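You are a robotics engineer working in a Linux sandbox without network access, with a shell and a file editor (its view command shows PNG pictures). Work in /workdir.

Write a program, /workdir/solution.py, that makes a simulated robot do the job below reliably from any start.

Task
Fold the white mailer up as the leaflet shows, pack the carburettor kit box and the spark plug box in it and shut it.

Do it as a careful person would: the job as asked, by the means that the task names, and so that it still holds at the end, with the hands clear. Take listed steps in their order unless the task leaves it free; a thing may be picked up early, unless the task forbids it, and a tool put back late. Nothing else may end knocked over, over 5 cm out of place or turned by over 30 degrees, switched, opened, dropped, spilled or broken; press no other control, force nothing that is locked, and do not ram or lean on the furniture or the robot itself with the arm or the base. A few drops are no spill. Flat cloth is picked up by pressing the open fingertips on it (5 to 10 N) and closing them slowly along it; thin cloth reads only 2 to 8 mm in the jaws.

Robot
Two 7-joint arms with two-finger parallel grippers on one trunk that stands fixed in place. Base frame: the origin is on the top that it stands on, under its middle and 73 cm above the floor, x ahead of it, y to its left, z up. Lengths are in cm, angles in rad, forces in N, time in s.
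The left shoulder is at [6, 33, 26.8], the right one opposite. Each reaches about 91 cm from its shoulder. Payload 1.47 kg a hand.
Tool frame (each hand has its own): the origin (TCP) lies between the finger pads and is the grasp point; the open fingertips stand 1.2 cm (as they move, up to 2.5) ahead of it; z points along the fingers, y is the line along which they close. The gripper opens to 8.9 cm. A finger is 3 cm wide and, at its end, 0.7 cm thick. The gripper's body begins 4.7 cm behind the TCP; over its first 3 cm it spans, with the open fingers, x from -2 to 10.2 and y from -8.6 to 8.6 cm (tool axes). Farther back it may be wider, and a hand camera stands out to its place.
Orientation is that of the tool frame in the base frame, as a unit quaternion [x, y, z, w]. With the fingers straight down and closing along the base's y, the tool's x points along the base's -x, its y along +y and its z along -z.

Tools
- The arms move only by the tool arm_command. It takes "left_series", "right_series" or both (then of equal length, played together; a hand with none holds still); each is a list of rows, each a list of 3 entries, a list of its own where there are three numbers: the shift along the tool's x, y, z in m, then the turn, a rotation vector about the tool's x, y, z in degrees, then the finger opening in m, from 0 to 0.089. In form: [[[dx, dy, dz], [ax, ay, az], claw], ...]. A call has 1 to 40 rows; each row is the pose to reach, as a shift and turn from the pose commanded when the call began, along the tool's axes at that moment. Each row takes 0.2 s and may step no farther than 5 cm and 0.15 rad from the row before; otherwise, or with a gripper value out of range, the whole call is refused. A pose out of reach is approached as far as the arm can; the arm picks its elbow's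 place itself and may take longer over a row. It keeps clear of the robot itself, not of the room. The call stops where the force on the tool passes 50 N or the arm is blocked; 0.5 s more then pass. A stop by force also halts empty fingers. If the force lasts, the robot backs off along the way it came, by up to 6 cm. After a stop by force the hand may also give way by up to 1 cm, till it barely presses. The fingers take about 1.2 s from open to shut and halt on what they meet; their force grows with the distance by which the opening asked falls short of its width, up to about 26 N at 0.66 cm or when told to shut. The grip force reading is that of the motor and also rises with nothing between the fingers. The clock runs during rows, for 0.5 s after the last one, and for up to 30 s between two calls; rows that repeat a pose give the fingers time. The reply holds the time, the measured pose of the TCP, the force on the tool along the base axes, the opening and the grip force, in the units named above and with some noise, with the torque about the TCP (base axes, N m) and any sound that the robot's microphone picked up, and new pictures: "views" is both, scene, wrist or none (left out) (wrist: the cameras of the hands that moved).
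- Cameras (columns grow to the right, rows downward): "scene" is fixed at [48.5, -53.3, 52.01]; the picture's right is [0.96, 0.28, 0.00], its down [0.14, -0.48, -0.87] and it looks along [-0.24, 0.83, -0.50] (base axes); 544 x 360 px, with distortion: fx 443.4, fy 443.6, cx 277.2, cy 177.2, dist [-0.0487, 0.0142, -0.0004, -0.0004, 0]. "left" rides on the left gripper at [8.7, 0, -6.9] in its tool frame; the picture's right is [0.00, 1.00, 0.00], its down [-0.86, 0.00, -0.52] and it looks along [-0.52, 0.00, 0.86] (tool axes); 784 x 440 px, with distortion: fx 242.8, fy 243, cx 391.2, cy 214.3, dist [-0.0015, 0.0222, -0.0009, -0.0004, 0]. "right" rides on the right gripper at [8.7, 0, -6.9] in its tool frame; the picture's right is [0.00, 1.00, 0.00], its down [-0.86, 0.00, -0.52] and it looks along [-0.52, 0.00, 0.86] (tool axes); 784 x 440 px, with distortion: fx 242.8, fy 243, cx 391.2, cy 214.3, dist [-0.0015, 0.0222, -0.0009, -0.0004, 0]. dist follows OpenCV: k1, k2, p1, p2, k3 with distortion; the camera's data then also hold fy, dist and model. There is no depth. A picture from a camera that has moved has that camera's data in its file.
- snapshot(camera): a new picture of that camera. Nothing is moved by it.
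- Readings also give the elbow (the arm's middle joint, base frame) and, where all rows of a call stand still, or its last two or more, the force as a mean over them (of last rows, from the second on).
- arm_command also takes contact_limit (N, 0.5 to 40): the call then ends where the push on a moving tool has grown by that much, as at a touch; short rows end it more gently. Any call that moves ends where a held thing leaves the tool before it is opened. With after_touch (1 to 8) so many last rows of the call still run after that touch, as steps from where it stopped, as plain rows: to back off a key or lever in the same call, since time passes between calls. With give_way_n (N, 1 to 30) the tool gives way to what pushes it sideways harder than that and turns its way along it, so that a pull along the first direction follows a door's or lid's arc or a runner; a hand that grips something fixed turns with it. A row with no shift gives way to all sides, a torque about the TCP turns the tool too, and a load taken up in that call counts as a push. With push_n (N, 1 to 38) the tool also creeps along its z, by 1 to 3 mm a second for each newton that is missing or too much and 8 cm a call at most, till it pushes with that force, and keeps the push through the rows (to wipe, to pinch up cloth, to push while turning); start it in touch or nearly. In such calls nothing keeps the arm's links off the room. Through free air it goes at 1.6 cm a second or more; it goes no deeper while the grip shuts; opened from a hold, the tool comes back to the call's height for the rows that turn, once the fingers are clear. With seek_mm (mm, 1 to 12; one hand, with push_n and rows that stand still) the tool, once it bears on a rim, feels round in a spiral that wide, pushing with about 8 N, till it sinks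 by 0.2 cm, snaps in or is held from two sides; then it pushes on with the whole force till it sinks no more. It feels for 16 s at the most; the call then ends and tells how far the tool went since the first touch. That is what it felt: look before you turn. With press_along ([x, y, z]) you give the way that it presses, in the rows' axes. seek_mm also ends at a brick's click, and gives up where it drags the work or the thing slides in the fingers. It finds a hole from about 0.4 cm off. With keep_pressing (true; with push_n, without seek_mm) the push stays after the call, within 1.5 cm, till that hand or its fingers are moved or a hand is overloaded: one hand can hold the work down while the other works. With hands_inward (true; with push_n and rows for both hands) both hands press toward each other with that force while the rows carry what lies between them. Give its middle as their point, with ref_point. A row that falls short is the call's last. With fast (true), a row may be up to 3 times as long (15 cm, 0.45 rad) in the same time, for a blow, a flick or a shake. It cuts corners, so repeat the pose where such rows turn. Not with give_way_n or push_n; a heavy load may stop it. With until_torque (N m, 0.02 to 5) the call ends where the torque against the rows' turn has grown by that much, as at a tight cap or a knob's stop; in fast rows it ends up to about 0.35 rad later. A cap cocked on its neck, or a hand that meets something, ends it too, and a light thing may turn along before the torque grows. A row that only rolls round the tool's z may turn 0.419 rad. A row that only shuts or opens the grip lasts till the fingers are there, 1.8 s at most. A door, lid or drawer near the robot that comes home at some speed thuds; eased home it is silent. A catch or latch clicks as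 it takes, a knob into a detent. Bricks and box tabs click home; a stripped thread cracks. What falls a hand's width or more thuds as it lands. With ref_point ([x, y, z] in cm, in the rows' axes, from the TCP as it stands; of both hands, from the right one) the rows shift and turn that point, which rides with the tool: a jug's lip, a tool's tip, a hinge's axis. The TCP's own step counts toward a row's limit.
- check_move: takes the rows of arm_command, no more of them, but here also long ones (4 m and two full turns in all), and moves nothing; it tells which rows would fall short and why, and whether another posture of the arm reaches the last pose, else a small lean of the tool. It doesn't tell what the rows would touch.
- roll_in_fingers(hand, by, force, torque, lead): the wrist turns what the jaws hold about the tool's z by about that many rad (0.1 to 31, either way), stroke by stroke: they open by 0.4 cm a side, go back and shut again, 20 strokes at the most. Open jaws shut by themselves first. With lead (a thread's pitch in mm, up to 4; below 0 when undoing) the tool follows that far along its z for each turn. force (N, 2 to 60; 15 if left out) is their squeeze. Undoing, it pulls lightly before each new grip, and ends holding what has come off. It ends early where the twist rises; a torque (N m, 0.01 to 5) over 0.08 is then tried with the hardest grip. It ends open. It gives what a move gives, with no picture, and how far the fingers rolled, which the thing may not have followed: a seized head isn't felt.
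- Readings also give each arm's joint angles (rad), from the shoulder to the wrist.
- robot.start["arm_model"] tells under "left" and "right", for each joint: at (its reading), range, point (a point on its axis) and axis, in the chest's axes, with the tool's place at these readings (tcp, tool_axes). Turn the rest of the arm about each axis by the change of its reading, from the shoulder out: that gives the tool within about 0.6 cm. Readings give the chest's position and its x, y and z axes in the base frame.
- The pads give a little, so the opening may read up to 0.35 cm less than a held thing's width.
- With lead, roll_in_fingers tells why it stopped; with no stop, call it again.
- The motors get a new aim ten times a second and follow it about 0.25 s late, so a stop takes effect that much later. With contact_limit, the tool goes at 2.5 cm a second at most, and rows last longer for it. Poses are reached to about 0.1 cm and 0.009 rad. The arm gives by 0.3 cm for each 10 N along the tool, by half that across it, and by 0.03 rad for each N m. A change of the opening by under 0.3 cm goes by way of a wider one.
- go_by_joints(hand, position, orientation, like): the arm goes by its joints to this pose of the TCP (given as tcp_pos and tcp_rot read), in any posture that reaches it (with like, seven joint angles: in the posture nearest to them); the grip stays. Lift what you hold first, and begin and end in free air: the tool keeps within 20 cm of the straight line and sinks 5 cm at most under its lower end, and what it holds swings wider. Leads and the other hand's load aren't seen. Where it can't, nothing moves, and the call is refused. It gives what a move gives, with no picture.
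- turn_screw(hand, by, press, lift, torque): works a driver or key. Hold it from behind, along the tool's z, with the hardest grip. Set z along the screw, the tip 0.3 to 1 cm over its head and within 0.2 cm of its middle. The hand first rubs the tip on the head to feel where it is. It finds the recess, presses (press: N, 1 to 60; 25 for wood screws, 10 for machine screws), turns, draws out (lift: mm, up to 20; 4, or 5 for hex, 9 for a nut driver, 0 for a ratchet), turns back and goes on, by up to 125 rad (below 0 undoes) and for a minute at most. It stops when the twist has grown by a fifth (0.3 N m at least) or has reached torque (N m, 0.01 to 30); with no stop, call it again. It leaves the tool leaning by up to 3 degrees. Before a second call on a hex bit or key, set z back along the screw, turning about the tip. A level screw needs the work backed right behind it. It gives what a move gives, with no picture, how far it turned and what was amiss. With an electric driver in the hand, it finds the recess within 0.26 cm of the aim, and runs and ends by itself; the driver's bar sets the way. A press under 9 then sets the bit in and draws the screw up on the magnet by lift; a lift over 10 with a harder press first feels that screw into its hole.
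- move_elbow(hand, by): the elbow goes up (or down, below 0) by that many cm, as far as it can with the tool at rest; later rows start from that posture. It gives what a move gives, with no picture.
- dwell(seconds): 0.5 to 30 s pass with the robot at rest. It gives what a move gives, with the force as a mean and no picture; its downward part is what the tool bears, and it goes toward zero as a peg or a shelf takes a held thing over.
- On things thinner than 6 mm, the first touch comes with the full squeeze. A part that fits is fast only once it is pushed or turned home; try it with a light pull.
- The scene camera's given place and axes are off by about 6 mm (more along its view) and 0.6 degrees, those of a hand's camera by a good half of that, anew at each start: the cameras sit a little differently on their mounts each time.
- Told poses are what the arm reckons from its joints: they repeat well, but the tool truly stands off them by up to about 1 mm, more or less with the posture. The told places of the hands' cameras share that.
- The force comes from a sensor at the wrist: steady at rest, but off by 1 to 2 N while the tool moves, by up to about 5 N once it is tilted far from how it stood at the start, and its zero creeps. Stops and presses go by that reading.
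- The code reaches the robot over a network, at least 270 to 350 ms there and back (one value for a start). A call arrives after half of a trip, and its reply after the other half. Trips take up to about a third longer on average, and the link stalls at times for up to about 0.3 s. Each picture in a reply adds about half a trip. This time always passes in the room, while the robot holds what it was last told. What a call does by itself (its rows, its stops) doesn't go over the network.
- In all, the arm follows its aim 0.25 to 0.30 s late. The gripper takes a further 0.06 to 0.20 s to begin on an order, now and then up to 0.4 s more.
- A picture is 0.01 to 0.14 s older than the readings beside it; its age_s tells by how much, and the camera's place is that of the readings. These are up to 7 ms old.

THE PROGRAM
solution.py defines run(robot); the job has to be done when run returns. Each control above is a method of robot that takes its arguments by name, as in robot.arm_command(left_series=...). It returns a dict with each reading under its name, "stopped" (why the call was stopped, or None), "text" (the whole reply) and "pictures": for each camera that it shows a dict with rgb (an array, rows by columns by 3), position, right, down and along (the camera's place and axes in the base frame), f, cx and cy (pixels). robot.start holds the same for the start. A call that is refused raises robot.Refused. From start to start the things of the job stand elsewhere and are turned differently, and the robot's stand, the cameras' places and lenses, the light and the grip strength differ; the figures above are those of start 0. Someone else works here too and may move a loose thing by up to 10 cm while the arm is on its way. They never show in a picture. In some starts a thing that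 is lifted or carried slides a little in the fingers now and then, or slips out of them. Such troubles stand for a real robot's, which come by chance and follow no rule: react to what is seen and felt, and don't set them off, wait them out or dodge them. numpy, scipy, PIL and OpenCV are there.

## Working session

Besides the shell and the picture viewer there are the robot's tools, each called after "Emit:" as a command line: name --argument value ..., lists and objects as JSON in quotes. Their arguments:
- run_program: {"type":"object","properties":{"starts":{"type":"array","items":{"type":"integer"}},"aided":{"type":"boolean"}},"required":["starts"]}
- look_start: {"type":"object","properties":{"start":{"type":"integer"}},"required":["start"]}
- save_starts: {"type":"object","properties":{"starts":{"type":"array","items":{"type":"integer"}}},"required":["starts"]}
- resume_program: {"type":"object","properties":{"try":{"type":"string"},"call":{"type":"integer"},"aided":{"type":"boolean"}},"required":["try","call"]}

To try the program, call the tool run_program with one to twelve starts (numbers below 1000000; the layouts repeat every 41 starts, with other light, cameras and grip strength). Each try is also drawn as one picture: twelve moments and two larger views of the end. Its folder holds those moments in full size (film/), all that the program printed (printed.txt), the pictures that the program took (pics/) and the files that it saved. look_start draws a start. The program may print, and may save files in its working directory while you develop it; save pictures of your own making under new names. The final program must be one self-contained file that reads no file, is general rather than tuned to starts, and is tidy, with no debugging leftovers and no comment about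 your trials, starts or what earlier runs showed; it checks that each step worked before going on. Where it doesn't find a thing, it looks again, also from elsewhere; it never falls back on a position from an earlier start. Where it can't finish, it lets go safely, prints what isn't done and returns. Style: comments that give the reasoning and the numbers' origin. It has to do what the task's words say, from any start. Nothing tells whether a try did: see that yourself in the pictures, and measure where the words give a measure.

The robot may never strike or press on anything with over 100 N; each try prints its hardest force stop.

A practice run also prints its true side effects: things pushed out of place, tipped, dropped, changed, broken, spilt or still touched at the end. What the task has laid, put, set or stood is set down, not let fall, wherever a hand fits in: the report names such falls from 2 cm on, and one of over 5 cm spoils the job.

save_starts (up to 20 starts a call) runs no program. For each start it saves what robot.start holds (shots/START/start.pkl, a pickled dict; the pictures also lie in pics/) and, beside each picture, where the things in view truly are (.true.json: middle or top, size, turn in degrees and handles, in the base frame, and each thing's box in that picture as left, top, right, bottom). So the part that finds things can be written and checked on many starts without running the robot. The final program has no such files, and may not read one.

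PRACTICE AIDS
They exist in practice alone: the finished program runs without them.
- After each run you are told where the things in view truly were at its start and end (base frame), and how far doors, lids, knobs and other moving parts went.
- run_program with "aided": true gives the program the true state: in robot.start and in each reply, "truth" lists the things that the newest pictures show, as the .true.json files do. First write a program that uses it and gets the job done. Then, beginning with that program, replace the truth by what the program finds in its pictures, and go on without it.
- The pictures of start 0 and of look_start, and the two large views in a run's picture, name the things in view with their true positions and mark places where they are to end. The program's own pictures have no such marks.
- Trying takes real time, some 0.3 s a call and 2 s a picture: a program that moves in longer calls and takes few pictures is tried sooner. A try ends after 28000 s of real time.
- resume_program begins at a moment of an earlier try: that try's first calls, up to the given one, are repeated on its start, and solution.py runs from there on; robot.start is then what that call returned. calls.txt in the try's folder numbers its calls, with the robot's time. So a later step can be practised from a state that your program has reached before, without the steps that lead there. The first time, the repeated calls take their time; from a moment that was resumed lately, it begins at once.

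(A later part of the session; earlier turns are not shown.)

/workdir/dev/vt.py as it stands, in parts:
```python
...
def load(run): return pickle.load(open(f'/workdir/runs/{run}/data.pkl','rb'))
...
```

Emit:
run_program --starts '[10,23,38]' --aided true

```text
start 10: the program ran to its end; ended at 580 s after 196 calls; force stops 2, the hardest at 63 N; side effects: mailer right front ear is still touched; picture: runs/069_start10/film.png
truly, at the start (base frame, cm): white mailer middle [14.8, -1.2, 0.2], turned -80.0 degrees; carburettor kit box middle [21.2, -31.5, 0.9], turned 37.0 degrees; white mailer inside top [15.2, -1.1, 0.3], turned -80.0 degrees; spark plug box middle [23.3, 43.3, 1.1], turned 4.0 degrees; leaflet middle [51.9, 5.0, 13.3], turned -85.0 degrees; white mailer right lid wing middle [32.8, -8.7, 0.2], turned to 0.0 degrees (shut 90.0, open 0.0); white mailer tuck flap middle [38.7, 2.9, 0.2], turned to -0.0 degrees (shut 90.0, open 0.0); white mailer right back ear middle [24.8, -10.9, 0.2], turned to 0.0 degrees (shut 90.0, open 0.0); white mailer lid middle [31.0, 1.6, 0.2], turned to -0.0 degrees (shut 90.0, open 0.0); white mailer left lid wing middle [29.2, 12.0, 0.2], turned to 0.0 degrees (shut 90.0, open 0.0); white mailer back wall middle [23.0, 0.2, 0.2], turned to -0.0 degrees (shut 90.0, open 0.0); white mailer right wall top middle [17.6, -17.0, 0.2], turned to -0.0 degrees (shut 90.0, open 0.0); white mailer right inner wall middle [18.2, -20.3, 0.2], turned to -0.0 degrees (shut 90.0, open 0.0); white mailer right outer wall middle [17.0, -13.5, 0.2], turned to -0.0 degrees (shut 90.0, open 0.0); white mailer left back ear middle [21.0, 11.3, 0.2], turned to 0.0 degrees (shut 90.0, open 0.0); grease tin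 middle [67.0, -39.0, 3.1], turned -90.0 degrees
truly, at the end (base frame, cm): white mailer middle [20.2, 16.4, 1.4], turned 162.0 degrees; carburettor kit box middle [21.2, -31.5, 0.9], turned 37.0 degrees; white mailer inside top [20.1, 16.0, 1.5], turned 162.0 degrees; spark plug box middle [26.1, 56.0, 1.1], turned 0.0 degrees; white mailer front wall middle [22.6, 23.1, 3.8], turned to 50.6 degrees (shut 90.0, open 0.0); white mailer left front ear middle [33.2, 19.5, 2.9], turned to 0.4 degrees (shut 90.0, open 0.0); blue t-shirt middle [33.3, -55.3, 4.8], its own corners (two of the hem, then the upper outer ends) [[42.7, -54.4, 0.8], [32.3, -57.2, 0.6], [41.4, -42.4, 1.6], [40.2, -61.2, 0.5]], the middle of its top edge [22.3, -52.0, 0.9], 12% lying open; washing basket middle [32.5, -53.0, 4.3], turned -90.0 degrees; white mailer right front ear middle [13.6, 27.7, 3.2], turned to -66.6 degrees (shut 90.0, open 0.0); white mailer left outer wall middle [32.0, 12.5, 0.5], turned to 1.6 degrees (shut 90.0, open 0.0); white mailer right outer wall middle [8.3, 20.3, 2.3], turned to -1.0 degrees (shut 90.0, open 0.0); white mailer left wall top middle [35.3, 11.4, 0.3], turned to 1.5 degrees (shut 90.0, open 0.0); white mailer left inner wall middle [38.6, 10.4, 0.2], turned to 0.9 degrees (shut 90.0, open 0.0); white mailer right wall top middle [5.0, 21.4, 2.5], turned to -0.2 degrees (shut 90.0, open 0.0); white mailer back wall middle [17.6, 8.5, 1.2], turned to -0.3 degrees (shut 90.0, open 0.0); white mailer right inner wall middle [1.8, 22.4, 2.7], turned to -0.1 degrees (shut 90.0, open 0.0)
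truly, parts that move: white mailer right lid wing turns from 90 (shut) to 0 (open) degrees: 0 at the start, 0 to 0.3 on the way, 0.3 at the end; white mailer tuck flap turns from 90 (shut) to 0 (open) degrees: -0 at the start, -0 to 0.1 on the way, 0 at the end; white mailer right back ear turns from 90 (shut) to 0 (open) degrees: 0 at the start, 0 to 0.2 on the way, 0.1 at the end; white mailer lid turns from 90 (shut) to 0 (open) degrees: -0 at the start, -0.2 to 0.1 on the way, 0.1 at the end; white mailer left lid wing turns from 90 (shut) to 0 (open) degrees: 0 at the start, 0 to 1.6 on the way, 1.6 at the end; white mailer back wall turns from 90 (shut) to 0 (open) degrees: -0 at the start, -0.3 to 0.1 on the way, -0.3 at the end; white mailer right wall top turns from 90 (shut) to 0 (open) degrees: -0 at the start, -0.2 to -0 on the way, -0.2 at the end; white mailer right inner wall turns from 90 (shut) to 0 (open) degrees: -0 at the start, -0.1 to 0.3 on the way, -0.1 at the end
20 survey sup 0.89 at [14.8, -1.2] -80 err u-0.01 v0.03 y-0.1
45 turn_blank sup 0.93 at [14.2, -0.2] -44 err u0.04 v-0.06 y0.1
58 turn_blank sup 0.93 at [12.6, -0.8] 0 err u-0.01 v-0.02 y-0.0
71 turn_blank LOST sup 0.00 at [12.0, -0.2] 31 err u3.68 v-3.74 y49.0
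Trouble: the mailer is not to be seen as it should be.
  withdraw at call 71
81 attempt sup 0.88 at [12.0, -0.2] 31 err u-0.05 v0.01 y0.1 front=0/0
93 turn_blank sup 0.89 at [11.8, -1.2] 66 err u0.01 v-0.06 y0.4
! 101 ['press:1096', 'pry_front_wall:1223'] ['stopped in row 6 (left hand): the force on the tool passed its limit at 60 N (the readings are from after the ']
Trouble: stopped in row 6 (left hand): the force on the tool passed its limit at 60 N (the readings are from after the stop); the commanded pose is now the measured one.
  withdraw at call 101
111 attempt sup 0.79 at [11.8, -1.3] 66 err u0.03 v0.05 y0.4 front=0/0
! 118 ['press:1096', 'pry_front_wall:1223'] ['stopped in row 6 (left hand): the force on the tool passed its limit at 63 N (the readings are from after the ']
Trouble: stopped in row 6 (left hand): the force on the tool passed its limit at 63 N (the readings are from after the stop); the commanded pose is now the measured one.
  withdraw at call 118
128 attempt sup 0.79 at [11.9, -1.5] 66 err u-0.04 v0.05 y0.4 front=0/0
138 pry_front_wall sup 0.87 at [11.9, -1.5] 66 err u-0.03 v-0.02 y0.3
161 take_hold sup 0.72 at [21.9, 9.8] 91 err u-0.05 v0.00 y-0.2 front=53/53
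168 crease_walls LOST sup 0.00 at [19.1, 16.6] 166 err u0.23 v0.68 y-1.0 TILT 6 fe+=0/-88 o-=0/3 t-=0/3
Trouble: the mailer is not to be seen as it should be.
  withdraw at call 168
178 attempt sup 0.45 at [20.2, 15.7] 160 err u0.03 v-0.03 y-0.1 TILT 4 front=53/49 back=1/-0 fe+=0/-55
181 take_hold sup 0.44 at [20.2, 15.7] 160 err u0.02 v-0.05 y-0.3 TILT 4 front=52/49 fe+=0/-55
188 crease_walls LOST sup 0.00 at [18.8, 17.1] 166 err u-0.17 v0.26 y-1.0 TILT 6 fe+=0/-98 o-=0/3
Trouble: the mailer is not to be seen as it should be.
  withdraw at call 188
FAILED in raise_walls 196

start 23: the program ran to its end; ended at 465 s after 144 calls; force stops 0; side effects: none; picture: runs/069_start23/film.png
truly, at the start (base frame, cm): white mailer middle [9.6, 15.1, 0.2], turned -82.0 degrees; carburettor kit box middle [26.8, -1.5, 0.9], turned 13.0 degrees; white mailer inside top [10.0, 15.2, 0.3], turned -82.0 degrees; spark plug box middle [6.2, 65.6, 1.1], turned 146.0 degrees; leaflet middle [52.3, 22.4, 13.3], turned -99.0 degrees; white mailer tuck flap middle [33.6, 18.6, 0.2], turned to -0.0 degrees (shut 90.0, open 0.0); white mailer right lid wing middle [27.4, 7.1, 0.2], turned to 0.0 degrees (shut 90.0, open 0.0); white mailer lid middle [25.9, 17.5, 0.2], turned to -0.0 degrees (shut 90.0, open 0.0); white mailer right back ear middle [19.3, 5.2, 0.2], turned to 0.0 degrees (shut 90.0, open 0.0); grease tin middle [67.0, -19.0, 3.1], turned -90.0 degrees; white mailer back wall middle [17.8, 16.3, 0.2], turned to -0.0 degrees (shut 90.0, open 0.0); white mailer left lid wing middle [24.3, 27.9, 0.2], turned to 0.0 degrees (shut 90.0, open 0.0); blue tray middle [29.5, 104.0, 1.8], turned -90.0 degrees; white mailer right wall top middle [11.9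, -0.7, 0.2], turned to -0.0 degrees (shut 90.0, open 0.0); white mailer right outer wall middle [11.4, 2.7, 0.2], turned to -0.0 degrees (shut 90.0, open 0.0); white mailer right inner wall middle [12.4, -4.1, 0.2], turned to -0.0 degrees (shut 90.0, open 0.0)
truly, at the end (base frame, cm): white mailer middle [9.7, 11.9, 0.2], turned -38.0 degrees; carburettor kit box middle [26.3, 56.0, 0.9], turned 0.0 degrees; white mailer inside top [9.9, 12.2, 0.3], turned -38.0 degrees; spark plug box middle [6.2, 65.6, 1.1], turned 146.0 degrees; blue t-shirt middle [33.3, -35.3, 4.8], its own corners (two of the hem, then the upper outer ends) [[42.7, -34.4, 0.8], [32.3, -37.2, 0.6], [41.4, -22.4, 1.6], [40.2, -41.2, 0.5]], the middle of its top edge [22.3, -32.0, 0.9], 12% lying open; washing basket middle [32.5, -33.0, 4.3], turned -90.0 degrees; white mailer tuck flap middle [24.7, 30.8, 0.2], turned to 0.0 degrees (shut 90.0, open 0.0); white mailer lid middle [19.9, 24.8, 0.2], turned to -0.0 degrees (shut 90.0, open 0.0); white mailer right lid wing middle [28.1, 18.2, 0.2], turned to 0.0 degrees (shut 90.0, open 0.0); leaflet middle [52.3, 22.4, 13.3], turned -99.0 degrees; white mailer left lid wing middle [11.6, 31.3, 0.2], turned to 0.0 degrees (shut 90.0, open 0.0); white mailer back wall middle [14.8, 18.4, 0.2], turned to 0.0 degrees (shut 90.0, open 0.0); white mailer right back ear middle [23.5, 11.3, 0.2], turned to 0.1 degrees (shut 90.0, open 0.0); white mailer left back ear middle [5.9, 25.2, 0.2], turned to 0.1 degrees (shut 90.0, open 0.0); white mailer right outer wall middle [19.5, 4.1, 0.2], turned to 0.1 degrees (shut 90.0, open 0.0); white mailer left outer wall middle [-0.1, 19.6, 0.2], turned to 0.0 degrees (shut 90.0, open 0.0)
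truly, parts that move: white mailer tuck flap turns from 90 (shut) to 0 (open) degrees: -0 at the start, -0 to -0 on the way, 0 at the end; white mailer right lid wing turns from 90 (shut) to 0 (open) degrees: 0 at the start, 0 to 0 on the way, 0 at the end; white mailer lid turns from 90 (shut) to 0 (open) degrees: -0 at the start, -0 to -0 on the way, -0 at the end; white mailer right back ear turns from 90 (shut) to 0 (open) degrees: 0 at the start, 0 to 0.1 on the way, 0.1 at the end; white mailer back wall turns from 90 (shut) to 0 (open) degrees: -0 at the start, -0 to -0 on the way, 0 at the end; white mailer left lid wing turns from 90 (shut) to 0 (open) degrees: 0 at the start, 0 to 0 on the way, 0 at the end; white mailer right wall top turns from 90 (shut) to 0 (open) degrees: -0 at the start, -0 to -0 on the way, 0 at the end; white mailer right outer wall turns from 90 (shut) to 0 (open) degrees: -0 at the start, -0 to 0.1 on the way, 0.1 at the end
50 survey sup 0.86 at [9.6, 15.1] -82 err u0.03 v0.02 y0.6
75 turn_blank sup 0.76 at [9.7, 12.8] -39 err u0.02 v0.09 y0.6
! 83 ['turn_blank:1160', 'raise_walls:1280'] ['the right forearm leant on something, up to 36 N', 'stopped (right hand): the arm was blocked; the commanded pose is now the measured one']
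Trouble: the right hand met something on its way.
  withdraw at call 83
! 88 ['home:809', 'withdraw:906'] ['the right forearm leant on something, up to 19 N']
91 attempt sup 0.85 at [9.7, 12.6] -39 err u0.07 v-0.02 y0.6 back=-0/0
! 97 ['turn_blank:1160', 'raise_walls:1280'] ['the right forearm leant on something, up to 33 N', 'stopped (right hand): the arm was blocked; the commanded pose is now the measured one']
Trouble: the right hand met something on its way.
  withdraw at call 97
104 attempt sup 0.87 at [9.7, 12.4] -38 err u0.08 v-0.06 y-0.3 back=-0/0
! 111 ['turn_blank:1160', 'raise_walls:1280'] ['the right forearm leant on something, up to 77 N', 'stopped (right hand): the arm was blocked; the commanded pose is now the measured one']
Trouble: the right hand met something on its way.
  withdraw at call 111
118 attempt sup 0.86 at [9.7, 12.2] -38 err u0.07 v-0.08 y-0.3 back=-0/0
! 125 ['turn_blank:1160', 'raise_walls:1280'] ['the right forearm leant on something, up to 47 N', 'stopped (right hand): the arm was blocked; the commanded pose is now the measured one']
Trouble: the right hand met something on its way.
  withdraw at call 125
! 130 ['home:809', 'withdraw:906'] ['the right forearm leant on something, up to 13 N']
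132 attempt sup 0.85 at [9.7, 12.0] -38 err u0.06 v-0.10 y-0.3 back=-0/0
! 139 ['turn_blank:1160', 'raise_walls:1280'] ['the right forearm leant on something, up to 35 N', 'stopped (right hand): the arm was blocked; the commanded pose is now the measured one']
Trouble: the right hand met something on its way.
  withdraw at call 139
! 144 ['home:809', 'withdraw:906'] ['the right forearm leant on something, up to 17 N']
FAILED in raise_walls 144

start 38: the program ran to its end; ended at 415 s after 125 calls; force stops 0; side effects: none; picture: runs/069_start38/film.png
truly, at the start (base frame, cm): white mailer middle [15.4, 14.7, 0.2], turned -61.0 degrees; carburettor kit box middle [12.8, -7.5, 0.9], turned 166.0 degrees; spark plug box middle [13.7, 61.0, 1.1], turned -87.0 degrees; leaflet middle [52.1, 15.8, 13.3], turned -99.0 degrees; white mailer right lid wing middle [34.8, 13.4, 0.2], turned to 0.0 degrees (shut 90.0, open 0.0); white mailer right back ear middle [27.9, 8.8, 0.2], turned to 0.0 degrees (shut 90.0, open 0.0); white mailer right inner wall middle [24.6, -2.3, 0.2], turned to -0.0 degrees (shut 90.0, open 0.0); white mailer right wall top middle [23.0, 0.7, 0.2], turned to -0.0 degrees (shut 90.0, open 0.0); white mailer tuck flap middle [36.6, 26.3, 0.2], turned to -0.0 degrees (shut 90.0, open 0.0); white mailer lid middle [29.8, 22.6, 0.2], turned to -0.0 degrees (shut 90.0, open 0.0); white mailer right outer wall middle [21.3, 3.8, 0.2], turned to -0.0 degrees (shut 90.0, open 0.0); white mailer back wall middle [22.7, 18.7, 0.2], turned to -0.0 degrees (shut 90.0, open 0.0); grease tin middle [67.0, -19.0, 3.1], turned -90.0 degrees
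truly, at the end (base frame, cm): white mailer middle [15.3, 13.9, 0.2], turned -61.0 degrees; carburettor kit box middle [34.3, 54.8, 0.9], turned 165.0 degrees; white mailer inside top [15.7, 14.1, 0.3], turned -61.0 degrees; spark plug box middle [26.0, 56.0, 1.1], turned 0.0 degrees; blue t-shirt middle [33.3, -35.3, 4.8], its own corners (two of the hem, then the upper outer ends) [[42.7, -34.4, 0.8], [32.3, -37.2, 0.6], [41.4, -22.4, 1.6], [40.2, -41.2, 0.5]], the middle of its top edge [22.3, -32.0, 0.9], 12% lying open; washing basket middle [32.5, -33.0, 4.3], turned -90.0 degrees; white mailer left lid wing middle [24.5, 31.1, 0.2], turned to 0.0 degrees (shut 90.0, open 0.0); white mailer tuck flap middle [36.4, 25.8, 0.2], turned to -0.0 degrees (shut 90.0, open 0.0); white mailer lid middle [29.6, 22.0, 0.2], turned to -0.0 degrees (shut 90.0, open 0.0); white mailer left back ear middle [16.9, 27.7, 0.2], turned to 0.1 degrees (shut 90.0, open 0.0); white mailer back wall middle [22.6, 18.0, 0.2], turned to 0.0 degrees (shut 90.0, open 0.0); leaflet middle [52.1, 15.8, 13.3], turned -99.0 degrees; white mailer left outer wall middle [9.2, 24.8, 0.2], turned to 0.0 degrees (shut 90.0, open 0.0); white mailer right lid wing middle [34.8, 12.8, 0.2], turned to 0.0 degrees (shut 90.0, open 0.0); white mailer left wall top middle [7.5, 27.8, 0.2], turned to 0.0 degrees (shut 90.0, open 0.0); white mailer left inner wall middle [5.8, 30.8, 0.2], turned to 0.0 degrees (shut 90.0, open 0.0)
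truly, parts that move: white mailer right lid wing turns from 90 (shut) to 0 (open) degrees: 0 at the start, 0 to 0 on the way, 0 at the end; white mailer right back ear turns from 90 (shut) to 0 (open) degrees: 0 at the start, 0 to 0 on the way, 0 at the end; white mailer right inner wall turns from 90 (shut) to 0 (open) degrees: -0 at the start, -0 to -0 on the way, -0 at the end; white mailer right wall top turns from 90 (shut) to 0 (open) degrees: -0 at the start, -0 to -0 on the way, -0 at the end; white mailer tuck flap turns from 90 (shut) to 0 (open) degrees: -0 at the start, -0 to -0 on the way, -0 at the end; white mailer lid turns from 90 (shut) to 0 (open) degrees: -0 at the start, -0 to -0 on the way, -0 at the end; white mailer right outer wall turns from 90 (shut) to 0 (open) degrees: -0 at the start, -0 to 0.1 on the way, 0.1 at the end; white mailer back wall turns from 90 (shut) to 0 (open) degrees: -0 at the start, -0 to -0 on the way, 0 at the end
35 survey sup 0.90 at [15.4, 14.7] -61 err u0.07 v0.01 y-0.4
! 65 ['turn_blank:1160', 'raise_walls:1280'] ['the right forearm leant on something, up to 37 N', 'stopped (right hand): the arm was blocked; the commanded pose is now the measured one']
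Trouble: the right hand met something on its way.
  withdraw at call 65
! 70 ['home:809', 'withdraw:906'] ['the right forearm leant on something, up to 11 N']
72 attempt sup 0.85 at [15.4, 14.5] -61 err u0.08 v-0.06 y-0.2 back=0/0
! 79 ['turn_blank:1160', 'raise_walls:1280'] ['the right forearm leant on something, up to 36 N', 'stopped (right hand): the arm was blocked; the commanded pose is now the measured one']
Trouble: the right hand met something on its way.
  withdraw at call 79
! 84 ['home:809', 'withdraw:906'] ['the right forearm leant on something, up to 18 N']
86 attempt sup 0.84 at [15.3, 14.4] -61 err u0.03 v0.02 y-0.0 back=0/-0
! 93 ['turn_blank:1160', 'raise_walls:1280'] ['the right forearm leant on something, up to 30 N', 'stopped (right hand): the arm was blocked (forearm on something outside); the commanded pose is now the measur']
Trouble: the right hand met something on its way.
  withdraw at call 93
! 98 ['home:809', 'withdraw:906'] ['the right forearm leant on something, up to 10 N']
100 attempt sup 0.84 at [15.3, 14.2] -61 err u0.01 v0.03 y0.1 back=0/0
! 106 ['turn_blank:1160', 'raise_walls:1280'] ['the right forearm leant on something, up to 31 N', 'stopped (right hand): the arm was blocked (forearm on something outside); the commanded pose is now the measur']
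Trouble: the right hand met something on its way.
  withdraw at call 106
! 107 ['let_go:881', 'withdraw:904'] ['the right forearm leant on something, up to 18 N']
! 108 ['withdraw:905', 'dwithdraw:1699'] ['the right forearm leant on something, up to 19 N']
! 109 ['home:809', 'withdraw:906'] ['the right forearm leant on something, up to 13 N']
! 111 ['home:809', 'withdraw:906'] ['the right forearm leant on something, up to 20 N']
113 attempt sup 0.83 at [15.3, 14.0] -61 err u0.02 v-0.02 y0.3 back=-0/0
! 120 ['turn_blank:1160', 'raise_walls:1280'] ['the right forearm leant on something, up to 30 N', 'stopped (right hand): the arm was blocked (forearm on something outside); the commanded pose is now the measur']
Trouble: the right hand met something on its way.
  withdraw at call 120
! 125 ['home:809', 'withdraw:906'] ['the right forearm leant on something, up to 6 N']
FAILED in raise_walls 125
```

```bash
cd /workdir/runs; sed -n '/^5[89] /,/^66 /p' 069_start38/log.txt | cut -c1-330; echo; sed -n '/^76 /,/^84 /p' 069_start23/log.txt | cut -c1-330; echo;  sed -n '/^3[3-9] /,/^71 turn/p' 069_start10/log.txt | cut -c1-260; sed -n '/^96 /,/^102 /p' 069_start10/log.txt | cut -c1-260
```

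```text
58 152.2 home:809 park:1020 l[29.98, 35.97, 23.98] F[0.2, 0.1, 0.1] w3.6 q4=2.679 q7=-0.119 el[-12.0, 31.0, 50.0] []
59 154.5 home:809 park:1020 l[30.01, 35.98, 23.98] F[0.0, 0.4, 0.1] w8.88 q4=2.677 q7=-0.12 el[-12.0, 31.0, 50.0] []
60 173.0 turn_blank:1158 raise_walls:1280 l[15.53, 13.94, 14.24] F[0.0, 0.3, 0.4] w8.88 q4=2.824 q7=1.421 el[1.0, 45.0, 54.0] []
61 175.3 turn_blank:1158 raise_walls:1280 l[15.58, 13.95, 14.26] F[-0.5, 0.1, 0.7] w0.0 q4=2.824 q7=1.417 el[1.0, 45.0, 54.0] []
62 177.1 press:1092 turn_blank:1159 l[15.57, 13.94, 6.01] F[-0.5, 0.6, 0.3] w0.0 q4=2.929 q7=1.515 el[3.0, 38.0, 56.0] []
63 179.3 press:1093 turn_blank:1159 l[15.56, 13.95, 3.71] F[-0.1, 0.4, 0.5] w0.0 q4=2.939 q7=1.564 el[4.0, 35.0, 56.0] []
64 181.5 press:1096 turn_blank:1159 l[15.58, 13.93, 2.85] F[-0.4, 2.4, 7.5] w0.0 q4=2.937 q7=1.585 el[5.0, 34.0, 56.0] []
65 183.8 turn_blank:1160 raise_walls:1280 r[31.56, -24.12, 20.71] F[0.0, -0.4, 0.1] w8.88 q4=2.695 q7=0.723 el[-8.0, -37.0, 53.0] ['the right forearm leant on something, up to 37 N', 'stops so far: 1', 'stopped (right hand): the arm was blocked; the commanded pose is now the measured one']
66 186.6 let_go:881 withdraw:904 l[14.02, 11.29, 11.32] F[-0.2, 0.6, 0.5] w2.0 q4=2.798 q7=1.487 el[2.0, 40.0, 56.0] ['stops so far: 1']

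76 208.4 home:809 turn_blank:1166 r[30.0, -36.03, 23.95] F[-0.2, 0.1, 0.0] w0.0 q4=2.684 q7=-0.119 el[-12.0, -31.0, 50.0] []
77 211.2 home:809 turn_blank:1166 l[30.03, 36.07, 24.08] F[0.3, -0.1, 0.8] w0.0 q4=2.681 q7=-0.117 el[-12.0, 31.0, 50.0] []
78 225.4 turn_blank:1158 raise_walls:1280 l[15.58, 14.37, 14.32] F[0.0, -1.0, 1.6] w0.0 q4=2.836 q7=1.4 el[1.0, 45.0, 54.0] []
79 227.1 press:1092 turn_blank:1159 l[15.57, 14.43, 6.05] F[-0.3, -1.1, 1.8] w0.0 q4=2.944 q7=1.494 el[3.0, 38.0, 56.0] []
80 229.3 press:1093 turn_blank:1159 l[15.61, 14.36, 3.73] F[-0.1, -0.9, 1.7] w0.0 q4=2.953 q7=1.545 el[4.0, 35.0, 56.0] []
81 231.4 press:1096 turn_blank:1159 l[15.62, 14.3, 2.87] F[0.5, 1.0, 8.6] w0.0 q4=2.951 q7=1.567 el[4.0, 34.0, 56.0] []
82 232.9 press:1096 turn_blank:1159 l[15.62, 14.3, 2.85] F[-0.6, 0.4, 11.4] w0.0 q4=2.953 q7=1.564 el[4.0, 34.0, 56.0] []
83 235.0 turn_blank:1160 raise_walls:1280 r[32.2, -23.17, 20.64] F[-0.1, 0.0, -0.2] w0.0 q4=2.674 q7=0.628 el[-7.0, -38.0, 53.0] ['the right forearm leant on something, up to 36 N', 'stops so far: 1', 'stopped (right hand): the arm was blocked; the commanded pose is now the measured one']
84 237.5 let_go:881 withdraw:904 l[14.13, 11.69, 11.29] F[-0.3, -1.0, 1.7] w1.99 q4=2.812 q7=1.468 el[2.0, 41.0, 55.0] ['stops so far: 1']

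33 101.3 turn_blank:1158 raise_walls:1280 r[15.56, -0.5, 14.3] F[-0.4, 0.0, -0.5] w8.88 q4=2.4 q7=1.541 el[6.0, -31.0, 56.0] []
34 103.4 turn_blank:1158 raise_walls:1280 r[15.56, -0.55, 14.25] F[-0.1, 0.3, 0.2] w0.0 q4=2.403 q7=1.539 el[6.0, -31.0, 56.0] []
35 105.1 press:1092 turn_blank:1159 r[15.53, -0.53, 6.01] F[0.5, -0.2, -0.3] w0.0 q4=2.475 q7=1.623 el[7.0, -26.0, 56.0] []
36 107.5 press:1093 turn_blank:1159 r[15.6, -0.56, 3.76] F[0.0, 0.0, -0.3] w0.0 q4=2.484 q7=1.651 el[8.0, -24.0, 55.0] []
37 109.6 press:1096 turn_blank:1159 r[15.58, -0.54, 2.91] F[-0.4, -1.9, 6.5] w0.0 q4=2.482 q7=1.66 el[8.0, -23.0, 55.0] []
38 111.1 press:1096 turn_blank:1159 r[15.59, -0.53, 2.88] F[-0.4, -3.8, 11.0] w0.0 q4=2.48 q7=1.658 el[8.0, -23.0, 55.0] []
39 114.3 turn_blank:1160 raise_walls:1280 l[34.72, -13.3, 14.42] F[0.0, -0.1, -0.4] w8.84 q4=1.864 q7=-1.944 el[14.0, 21.0, 53.0] []
40 116.5 turn_blank:1160 raise_walls:1280 l[34.69, -13.23, 14.47] F[-0.3, -0.3, -0.2] w0.0 q4=1.868 q7=-1.944 el[14.0, 21.0, 53.0] []
41 122.0 turn_blank:1161 raise_walls:1280 l[34.65, -13.28, 3.5] F[-0.3, -0.2, 0.1] w0.0 q4=1.939 q7=-1.923 el[17.0, 17.0, 50.0] []
42 127.5 turn_blank:1162 raise_walls:1280 l[28.88, 16.05, 2.75] F[2.4, -2.2, 5.9] w0.0 q4=2.909 q7=-0.787 el[8.0, 33.0, 56.0] []
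43 129.1 turn_blank:1164 raise_walls:1280 l[28.66, 16.18, 14.44] F[0.0, -0.1, 0.0] w0.0 q4=2.798 q7=-0.731 el[-1.0, 42.0, 54.0] r[15.54, -0.62, 14.49] F[0.2, 0.2, -0.2] w0.0 q4=2.403 q7=1.534 el[6.0, -31.0, 57.0] []
45 turn_blank sup 0.93 at [14.2, -0.2] -44 err u0.04 v-0.06 y0.1
46 138.2 home:809 turn_blank:1166 l[29.98, 36.05, 23.98] F[0.2, -0.4, -0.2] w0.0 q4=2.684 q7=-0.117 el[-12.0, 31.0, 50.0] []
47 141.1 home:809 turn_blank:1166 r[29.99, -36.0, 23.94] F[-0.1, -0.2, -0.3] w0.0 q4=2.684 q7=-0.119 el[-12.0, -31.0, 50.0] []
48 157.6 turn_blank:1158 raise_walls:1280 r[15.57, -0.42, 14.3] F[0.2, 0.4, -0.4] w0.0 q4=2.395 q7=1.538 el[6.0, -31.0, 57.0] []
49 159.3 press:1092 turn_blank:1159 r[15.58, -0.52, 6.03] F[0.0, 0.3, -0.4] w0.0 q4=2.473 q7=1.623 el[7.0, -26.0, 56.0] []
50 161.5 press:1093 turn_blank:1159 r[15.57, -0.55, 3.73] F[0.0, 0.4, -0.1] w0.0 q4=2.48 q7=1.653 el[8.0, -24.0, 55.0] []
51 163.6 press:1096 turn_blank:1159 r[15.59, -0.47, 2.9] F[-0.2, -1.9, 6.0] w0.0 q4=2.478 q7=1.662 el[8.0, -23.0, 55.0] []
52 165.2 press:1096 turn_blank:1159 r[15.59, -0.47, 2.88] F[-0.7, -1.6, 9.7] w0.0 q4=2.48 q7=1.66 el[8.0, -23.0, 55.0] []
53 167.9 turn_blank:1160 raise_walls:1280 l[37.22, 1.87, 14.42] F[-0.2, 0.2, -0.3] w0.0 q4=2.279 q7=-1.55 el[10.0, 29.0, 56.0] []
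54 173.4 turn_blank:1161 raise_walls:1280 l[37.25, 1.9, 3.44] F[0.1, -0.3, -0.3] w0.0 q4=2.354 q7=-1.492 el[16.0, 25.0, 54.0] []
55 177.4 turn_blank:1162 raise_walls:1280 l[27.02, 16.56, 2.47] F[0.4, -0.5, 0.4] w0.0 q4=2.964 q7=-0.878 el[6.0, 32.0, 57.0] []
56 179.1 turn_blank:1164 raise_walls:1280 l[27.02, 16.5, 14.5] F[-0.1, -0.5, -0.2] w0.0 q4=2.84 q7=-0.892 el[-5.0, 40.0, 54.0] r[15.54, -0.59, 14.5] F[-0.1, 0.1, -0.3] w0.0 q4=2.402 q7=1.536 el[6.0, -31.0, 56.0] []
58 turn_blank sup 0.93 at [12.6, -0.8] 0 err u-0.01 v-0.02 y-0.0
59 182.6 home:809 turn_blank:1166 l[30.0, 36.0, 24.02] F[-0.1, 0.1, -0.2] w0.0 q4=2.683 q7=-0.119 el[-12.0, 31.0, 50.0] []
60 185.5 home:809 turn_blank:1166 r[29.97, -36.05, 23.99] F[-0.2, 0.7, -0.5] w0.0 q4=2.681 q7=-0.12 el[-12.0, -31.0, 50.0] []
61 192.7 turn_blank:1158 raise_walls:1280 r[15.54, -0.46, 14.22] F[-0.2, 0.6, -0.4] w0.0 q4=2.398 q7=1.545 el[6.0, -31.0, 56.0] []
62 194.3 press:1092 turn_blank:1159 r[15.58, -0.52, 6.02] F[0.2, 0.0, -0.4] w0.0 q4=2.473 q7=1.623 el[8.0, -26.0, 56.0] []
63 196.5 press:1093 turn_blank:1159 r[15.56, -0.5, 3.7] F[-0.2, 0.5, -0.5] w0.0 q4=2.48 q7=1.653 el[8.0, -24.0, 55.0] []
64 198.6 press:1096 turn_blank:1159 r[15.56, -0.5, 2.89] F[-0.8, -1.9, 6.4] w0.0 q4=2.478 q7=1.662 el[8.0, -23.0, 55.0] []
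65 200.1 press:1096 turn_blank:1159 r[15.56, -0.5, 2.87] F[-0.8, -1.4, 10.0] w0.0 q4=2.482 q7=1.66 el[8.0, -23.0, 55.0] []
66 202.6 turn_blank:1160 raise_walls:1280 l[32.02, -8.12, 14.46] F[0.2, -0.1, 0.0] w0.0 q4=2.107 q7=-0.557 el[11.0, 25.0, 55.0] []
67 208.1 turn_blank:1161 raise_walls:1280 l[32.1, -8.09, 3.47] F[0.0, -0.2, -0.2] w0.0 q4=2.176 q7=-0.545 el[15.0, 20.0, 52.0] []
68 213.6 turn_blank:1162 raise_walls:1280 l[24.78, 13.43, 2.74] F[3.5, -1.3, 6.1] w0.0 q4=2.958 q7=0.668 el[6.0, 34.0, 57.0] []
69 215.2 turn_blank:1164 raise_walls:1280 l[24.5, 13.63, 14.44] F[0.0, -0.4, -0.7] w0.0 q4=2.84 q7=0.691 el[-1.0, 43.0, 54.0] r[15.53, -0.64, 14.51] F[0.0, 0.3, -0.3] w0.0 q4=2.403 q7=1.536 el[6.0, -31.0, 57.0] []
71 turn_blank LOST sup 0.00 at [12.0, -0.2] 31 err u3.68 v-3.74 y49.0
96 308.8 pry_front_wall:1221 raise_walls:1281 l[11.86, 5.07, 14.26] F[0.2, 0.5, 0.5] w0.0 q4=2.998 q7=2.145 el[2.0, 49.0, 52.0] []
97 311.2 pry_front_wall:1222 raise_walls:1281 r[26.3, -2.09, 14.65] F[0.0, 0.7, -0.5] w0.0 q4=2.503 q7=-0.312 el[6.0, -34.0, 57.0] []
98 312.9 pry_front_wall:1222 raise_walls:1281 r[26.33, -2.13, 14.64] F[0.5, 0.3, -0.4] w3.2 q4=2.505 q7=-0.312 el[6.0, -34.0, 57.0] []
99 314.6 press:1092 pry_front_wall:1223 l[11.87, 5.07, 6.06] F[0.1, 0.6, 0.7] w0.0 q4=3.06 q7=1.883 el[7.0, 40.0, 56.0] []
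100 316.8 press:1093 pry_front_wall:1223 l[11.9, 5.03, 3.81] F[0.0, 0.3, 0.5] w0.0 q4=3.033 q7=1.688 el[9.0, 36.0, 56.0] []
101 319.2 press:1096 pry_front_wall:1223 l[11.9, 4.91, 3.11] F[0.0, -0.5, 1.5] w0.0 q4=3.005 q7=1.642 el[10.0, 34.0, 56.0] ['stops so far: 1, the hardest at 60 N', 'stopped in row 6 (left hand): the force on the tool passed its limit at 60 N (the readings are 
102 321.6 let_go:881 withdraw:904 l[13.38, 7.77, 11.78] F[0.1, 0.6, 0.3] w2.0 q4=3.079 q7=2.047 el[1.0, 49.0, 51.0] ['stops so far: 1, the hardest at 60 N']
```

View /workdir/runs/069_start38/film.png

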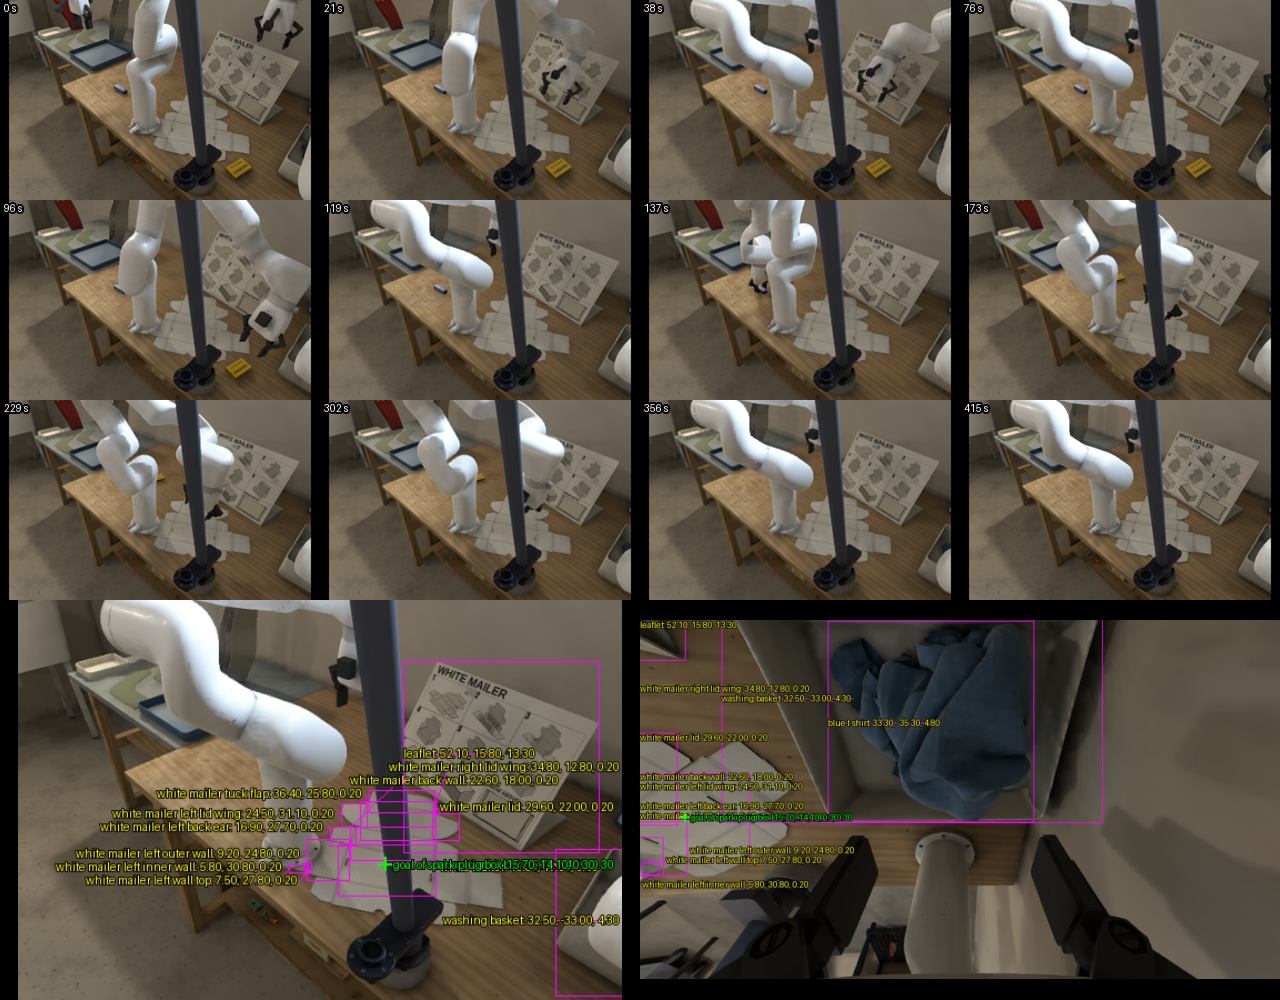

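```bash
cd /workdir; ls shots | tr '\n' ' '; ls runs/069_start38/film | head -30; python - <<'E'
import pickle,numpy as np,cv2,glob,json
ims=[]
for n in (10,23,38):
    S=pickle.load(open(f'shots/{n}/start.pkl','rb')); p=S['pictures']
    print(n,np.round(p['scene']['position'],1),np.round(p['scene']['along'],2),S['right_tcp_pos'],S['right_elbow'])
    ims.append(np.hstack([cv2.resize(p[k]['rgb'],(w,330)) for k,w in(('scene',500),('right',588))]))
cv2.imwrite('dev/v.png',np.vstack(ims)[:,:,::-1])
E
grep -n -i -m5 "forearm" runs/069_start38/calls.txt | cut -c1-600
```

```text
0 1 10 11 12 13 14 15 16 17 18 19 2 20 21 22 23 24 25 26 27 28 29 3 30 31 32 33 34 35 36 37 38 39 4 40 5 6 7 8 9 00_0s.png
01_21s.png
02_38s.png
03_76s.png
04_96s.png
05_119s.png
06_137s.png
07_173s.png
08_229s.png
09_302s.png
10_356s.png
11_415s.png
10 [-23.1  37.9  89.3] [ 0.46 -0.41 -0.79] [44.25, -13.48, 24.65] [7.8, -34.2, 56.5]
23 [-58.5 -25.3  31.7] [ 0.74  0.64 -0.2 ] [46.04, 4.71, 26.62] [15.39, -24.92, 53.89]
38 [-38.6 -21.   66.7] [ 0.57  0.55 -0.61] [46.11, 4.26, 34.09] [15.3, -24.8, 53.89]
```

View /workdir/dev/v.png

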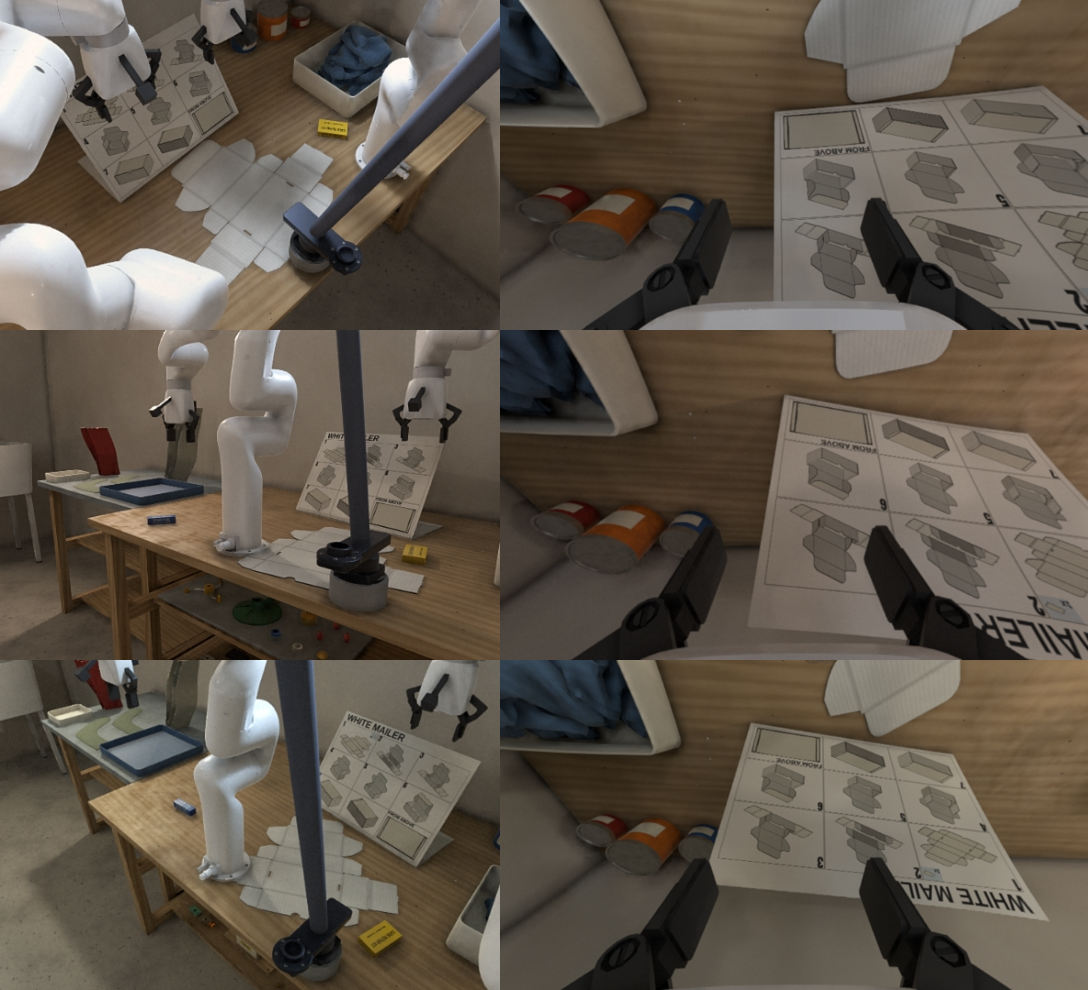

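```bash
cd /workdir/dev; cat vt.py | head -40; cat opt2.py; sed -n '/^65/,+3p' ../runs/069_start38/calls.txt | cut -c1-400; ls ../runs/069_start38/pics | tail -5
```

```text
import sys,pickle,time,glob
exec(''.join(open(f).read() for f in sorted(glob.glob('/workdir/src/[a-e]_*.py'))))
class FakeRobot: pass
START=pickle.load(open('/workdir/shots/31/start.pkl','rb'))
def mkviews(D,err=None):
    r=FakeRobot(); r.start=START; a=Arms(r); err=err or {h:np.zeros(6) for h in SIDE}; out=[]
    for d in D:
        if d['pic']['rgb'].ndim<3: d['pic']['rgb']=cv2.imdecode(d['pic']['rgb'],1)
        a.reading=d['reading']; out.append(View(d['hand'],d['pic'],a.capsules(d['hand']),err[d['hand']]))
    return out,err
def draw(v,M,sc=1.5,gain=1.0):
    im=np.clip(cv2.resize(v.picture['rgb'][:,:,::-1],None,fx=sc,fy=sc,interpolation=cv2.INTER_CUBIC)*gain,0,255).astype('uint8')
    n,off,nor,miss,w=match_edges(v,M,.2); P=v.project(M.world(M.edges()[n]+off))
    for p,m,ww in zip(P,miss,w): cv2.circle(im,tuple(np.rint(((p+.5)*sc-.5)*16).astype(int).tolist()),20,(0,255,0) if ww>.5 and abs(m)<.12 else (0,0,255),-1,cv2.LINE_AA,4)
    return im
def sheet(ims,cols,out='/workdir/dev/v.png'):
    ims=list(ims)
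    while len(ims)%cols: ims.append(ims[0]*0)
    cv2.imwrite(out,np.vstack([np.hstack(ims[i:i+cols]) for i in range(0,len(ims),cols)]))

def load(run): return pickle.load(open(f'/workdir/runs/{run}/data.pkl','rb'))
def view_of(d): return mkviews([d],{d['hand']:d['err'].copy()})[0][0]
from dry import *
import multiprocessing as mp
play(Mailer(20,10,80,{}))
A=DryArms(FR)
ST={'SPREAD':(SPREAD,''),'W-':(WORK[-1],'side'),'TUCK':(WORK[-1],'crease_tuck'),'W+':(WORK[1],''),'SQ':(SQUARE,''),'SHUT':(SHUT,'')}
def gather(F,tag):
    poses={h:[] for h in SIDE}; E=[]; lastM=None; pairs=[]
    for w,hs,aim,M in REC:
        if not M.near(F,.01,.01) or w.startswith('home') or tag not in w or w=='first_side' or (w=='second_side' and aim[RIGHT].p[2]>16): continue
        for h in hs:
            p=aim[h]
            if p.p[2]>17.5 and F is not SPREAD or (F is SPREAD and h==RIGHT and p.p[2]>12) or (tag=='crease_tuck' and w=='crease_tuck' and p.claw>1) or abs(F.local(p.p)[1])>26.5: continue
            if not any(np.linalg.norm(q.p-p.p)<3.5 and np.abs(q.R-p.R).max()<.3 for q,_ in poses[h]):
                poses[h].append((p,w))
                if np.linalg.norm(aim[LEFT].p-aim[RIGHT].p)<22: pairs.append(aim)
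        if M is not lastM: E.append(M.edges()[::3]); lastM=M
    E=np.unique(np.round(np.vstack(E)*2)/2,axis=0)
    if F is SPREAD:
        def fl(a): e=Mailer(0,0,90,{'front':np.interp(a,[0,40,100,145],[50,15,-18,-23])}).edges()[::3]; return e[e[:,0]>-5.2]
        E=np.vstack([E]+[(fl(a)-[-5.15,0,0])@rot(-Y,a).T+[-5.15,0,0] for a in range(10,146,15)])
    H=[hand_pts(p) for h in SIDE for p,_ in poses[h]]
    return poses,E,F.local(np.vstack([a for a,_ in H])),np.concatenate([r for _,r in H]),pairs[::2]
a_,b_,r_=(np.array(c,float) for c in zip(*(POLE+COLUMN[LEFT]+COLUMN[RIGHT])))
def obst(G,E,P,r):
    W,Wm=G.world(P),G.world(E); up=Wm[Wm[:,2]>1]
    o={k:min((f(W)-r).min(),f(Wm).min()) for k,f in OBST.items()}; g=segment_gaps(up[:,None],up[:,None],a_,b_)-r_
    i,k=np.unravel_index(g.argmin(),g.shape); o['body']=g.min()
    return {k:round(float(v),1) for k,v in o.items()},(int(k),np.round(G.local(up[i]),1).tolist())
def score(name,c,bound=-9,full=False):
    F=ST[name][0]; G=Frame(*c); poses,E,P,r,pairs=GA[name]; o,where=obst(G,E,P,r); s=min(min(o.values())/12,.25)
    e={}
    for h in SIDE:
        if s<=bound and not full: return s
        v=[(round(float(A.model[h].ease(F.carried(p,G))),2),w.split('<')[0]) for p,w in poses[h]]; e[h]=min(v); s=min(s,e[h][0]+(0.1 if name=='SPREAD' and h==RIGHT else 0))
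    if full: return round(s,3),o,where,e,round(min([A.gap_between({h:F.carried(p,G) for h,p in aim.items()}) for aim in pairs]+[99]),1)
    return s
GA={n:gather(*F) for n,F in ST.items()}
def climb(args):
    name,c=args; c=np.array(c,float); best=score(name,c); rng=np.random.default_rng(0)
    for i in range(90):
        n=np.round((c+rng.normal(size=3)*[1.2,2,6]*(1-i/130))*2)/2; s=score(name,n,best)
        if s>best: best,c=s,n
    return name,c,score(name,c,full=True),score(name,(*ST[name][0].o[:2],ST[name][0].yaw),full=True)[4]
if __name__=='__main__':
  jobs=eval(sys.argv[1])
  with mp.Pool(2) as pool:
    for r in pool.imap(climb,jobs): print(*r,flush=True)
65 183.8 s go_by_joints
66 186.6 s arm_command
67 187.9 s arm_command
68 190.8 s go_by_joints
125_right.png
139_left.json
139_left.png
140_right.json
140_right.png
```

```bash
cd /workdir; python - <<'E'
import re,glob
# extreme elbow positions seen in passing runs, per step (right arm)
from collections import defaultdict
m=defaultdict(lambda:(0,))
for f in glob.glob('runs/069_start38/log.txt')+glob.glob('runs/069_start23/log.txt'):
    for l in open(f):
        g=re.search(r' r(\[[^\]]*\]) F.*?el\[([^\]]*)\]',l)
        if g:
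            e=[float(x) for x in g.group(2).split(',')]
            if e[1]<-34: print(f[9:17],l.split()[0],l.split()[2],g.group(1),e,'LEANT' if 'leant' in l else '')
E
```

```text
start38/ 30 seek_carton:851 [34.0, -20.06, 24.04] [-1.0, -36.0, 56.0] 
start38/ 65 turn_blank:1160 [31.56, -24.12, 20.71] [-8.0, -37.0, 53.0] LEANT
start38/ 79 turn_blank:1160 [31.43, -24.12, 20.73] [-8.0, -37.0, 53.0] LEANT
start38/ 93 turn_blank:1160 [31.52, -24.2, 20.81] [-8.0, -37.0, 53.0] LEANT
start38/ 106 turn_blank:1160 [31.4, -24.14, 20.82] [-8.0, -37.0, 52.0] LEANT
start38/ 120 turn_blank:1160 [31.41, -24.41, 20.8] [-8.0, -37.0, 52.0] LEANT
start23/ 30 seek_carton:851 [33.99, -19.96, 24.01] [-1.0, -36.0, 56.0] 
start23/ 83 turn_blank:1160 [32.2, -23.17, 20.64] [-7.0, -38.0, 53.0] LEANT
start23/ 97 turn_blank:1160 [32.17, -23.01, 20.66] [-7.0, -38.0, 53.0] LEANT
start23/ 111 turn_blank:1160 [32.12, -22.83, 20.5] [-7.0, -36.0, 53.0] LEANT
start23/ 125 turn_blank:1160 [32.02, -23.42, 20.64] [-7.0, -37.0, 53.0] LEANT
start23/ 139 turn_blank:1160 [31.95, -23.38, 20.58] [-7.0, -37.0, 53.0] LEANT
```

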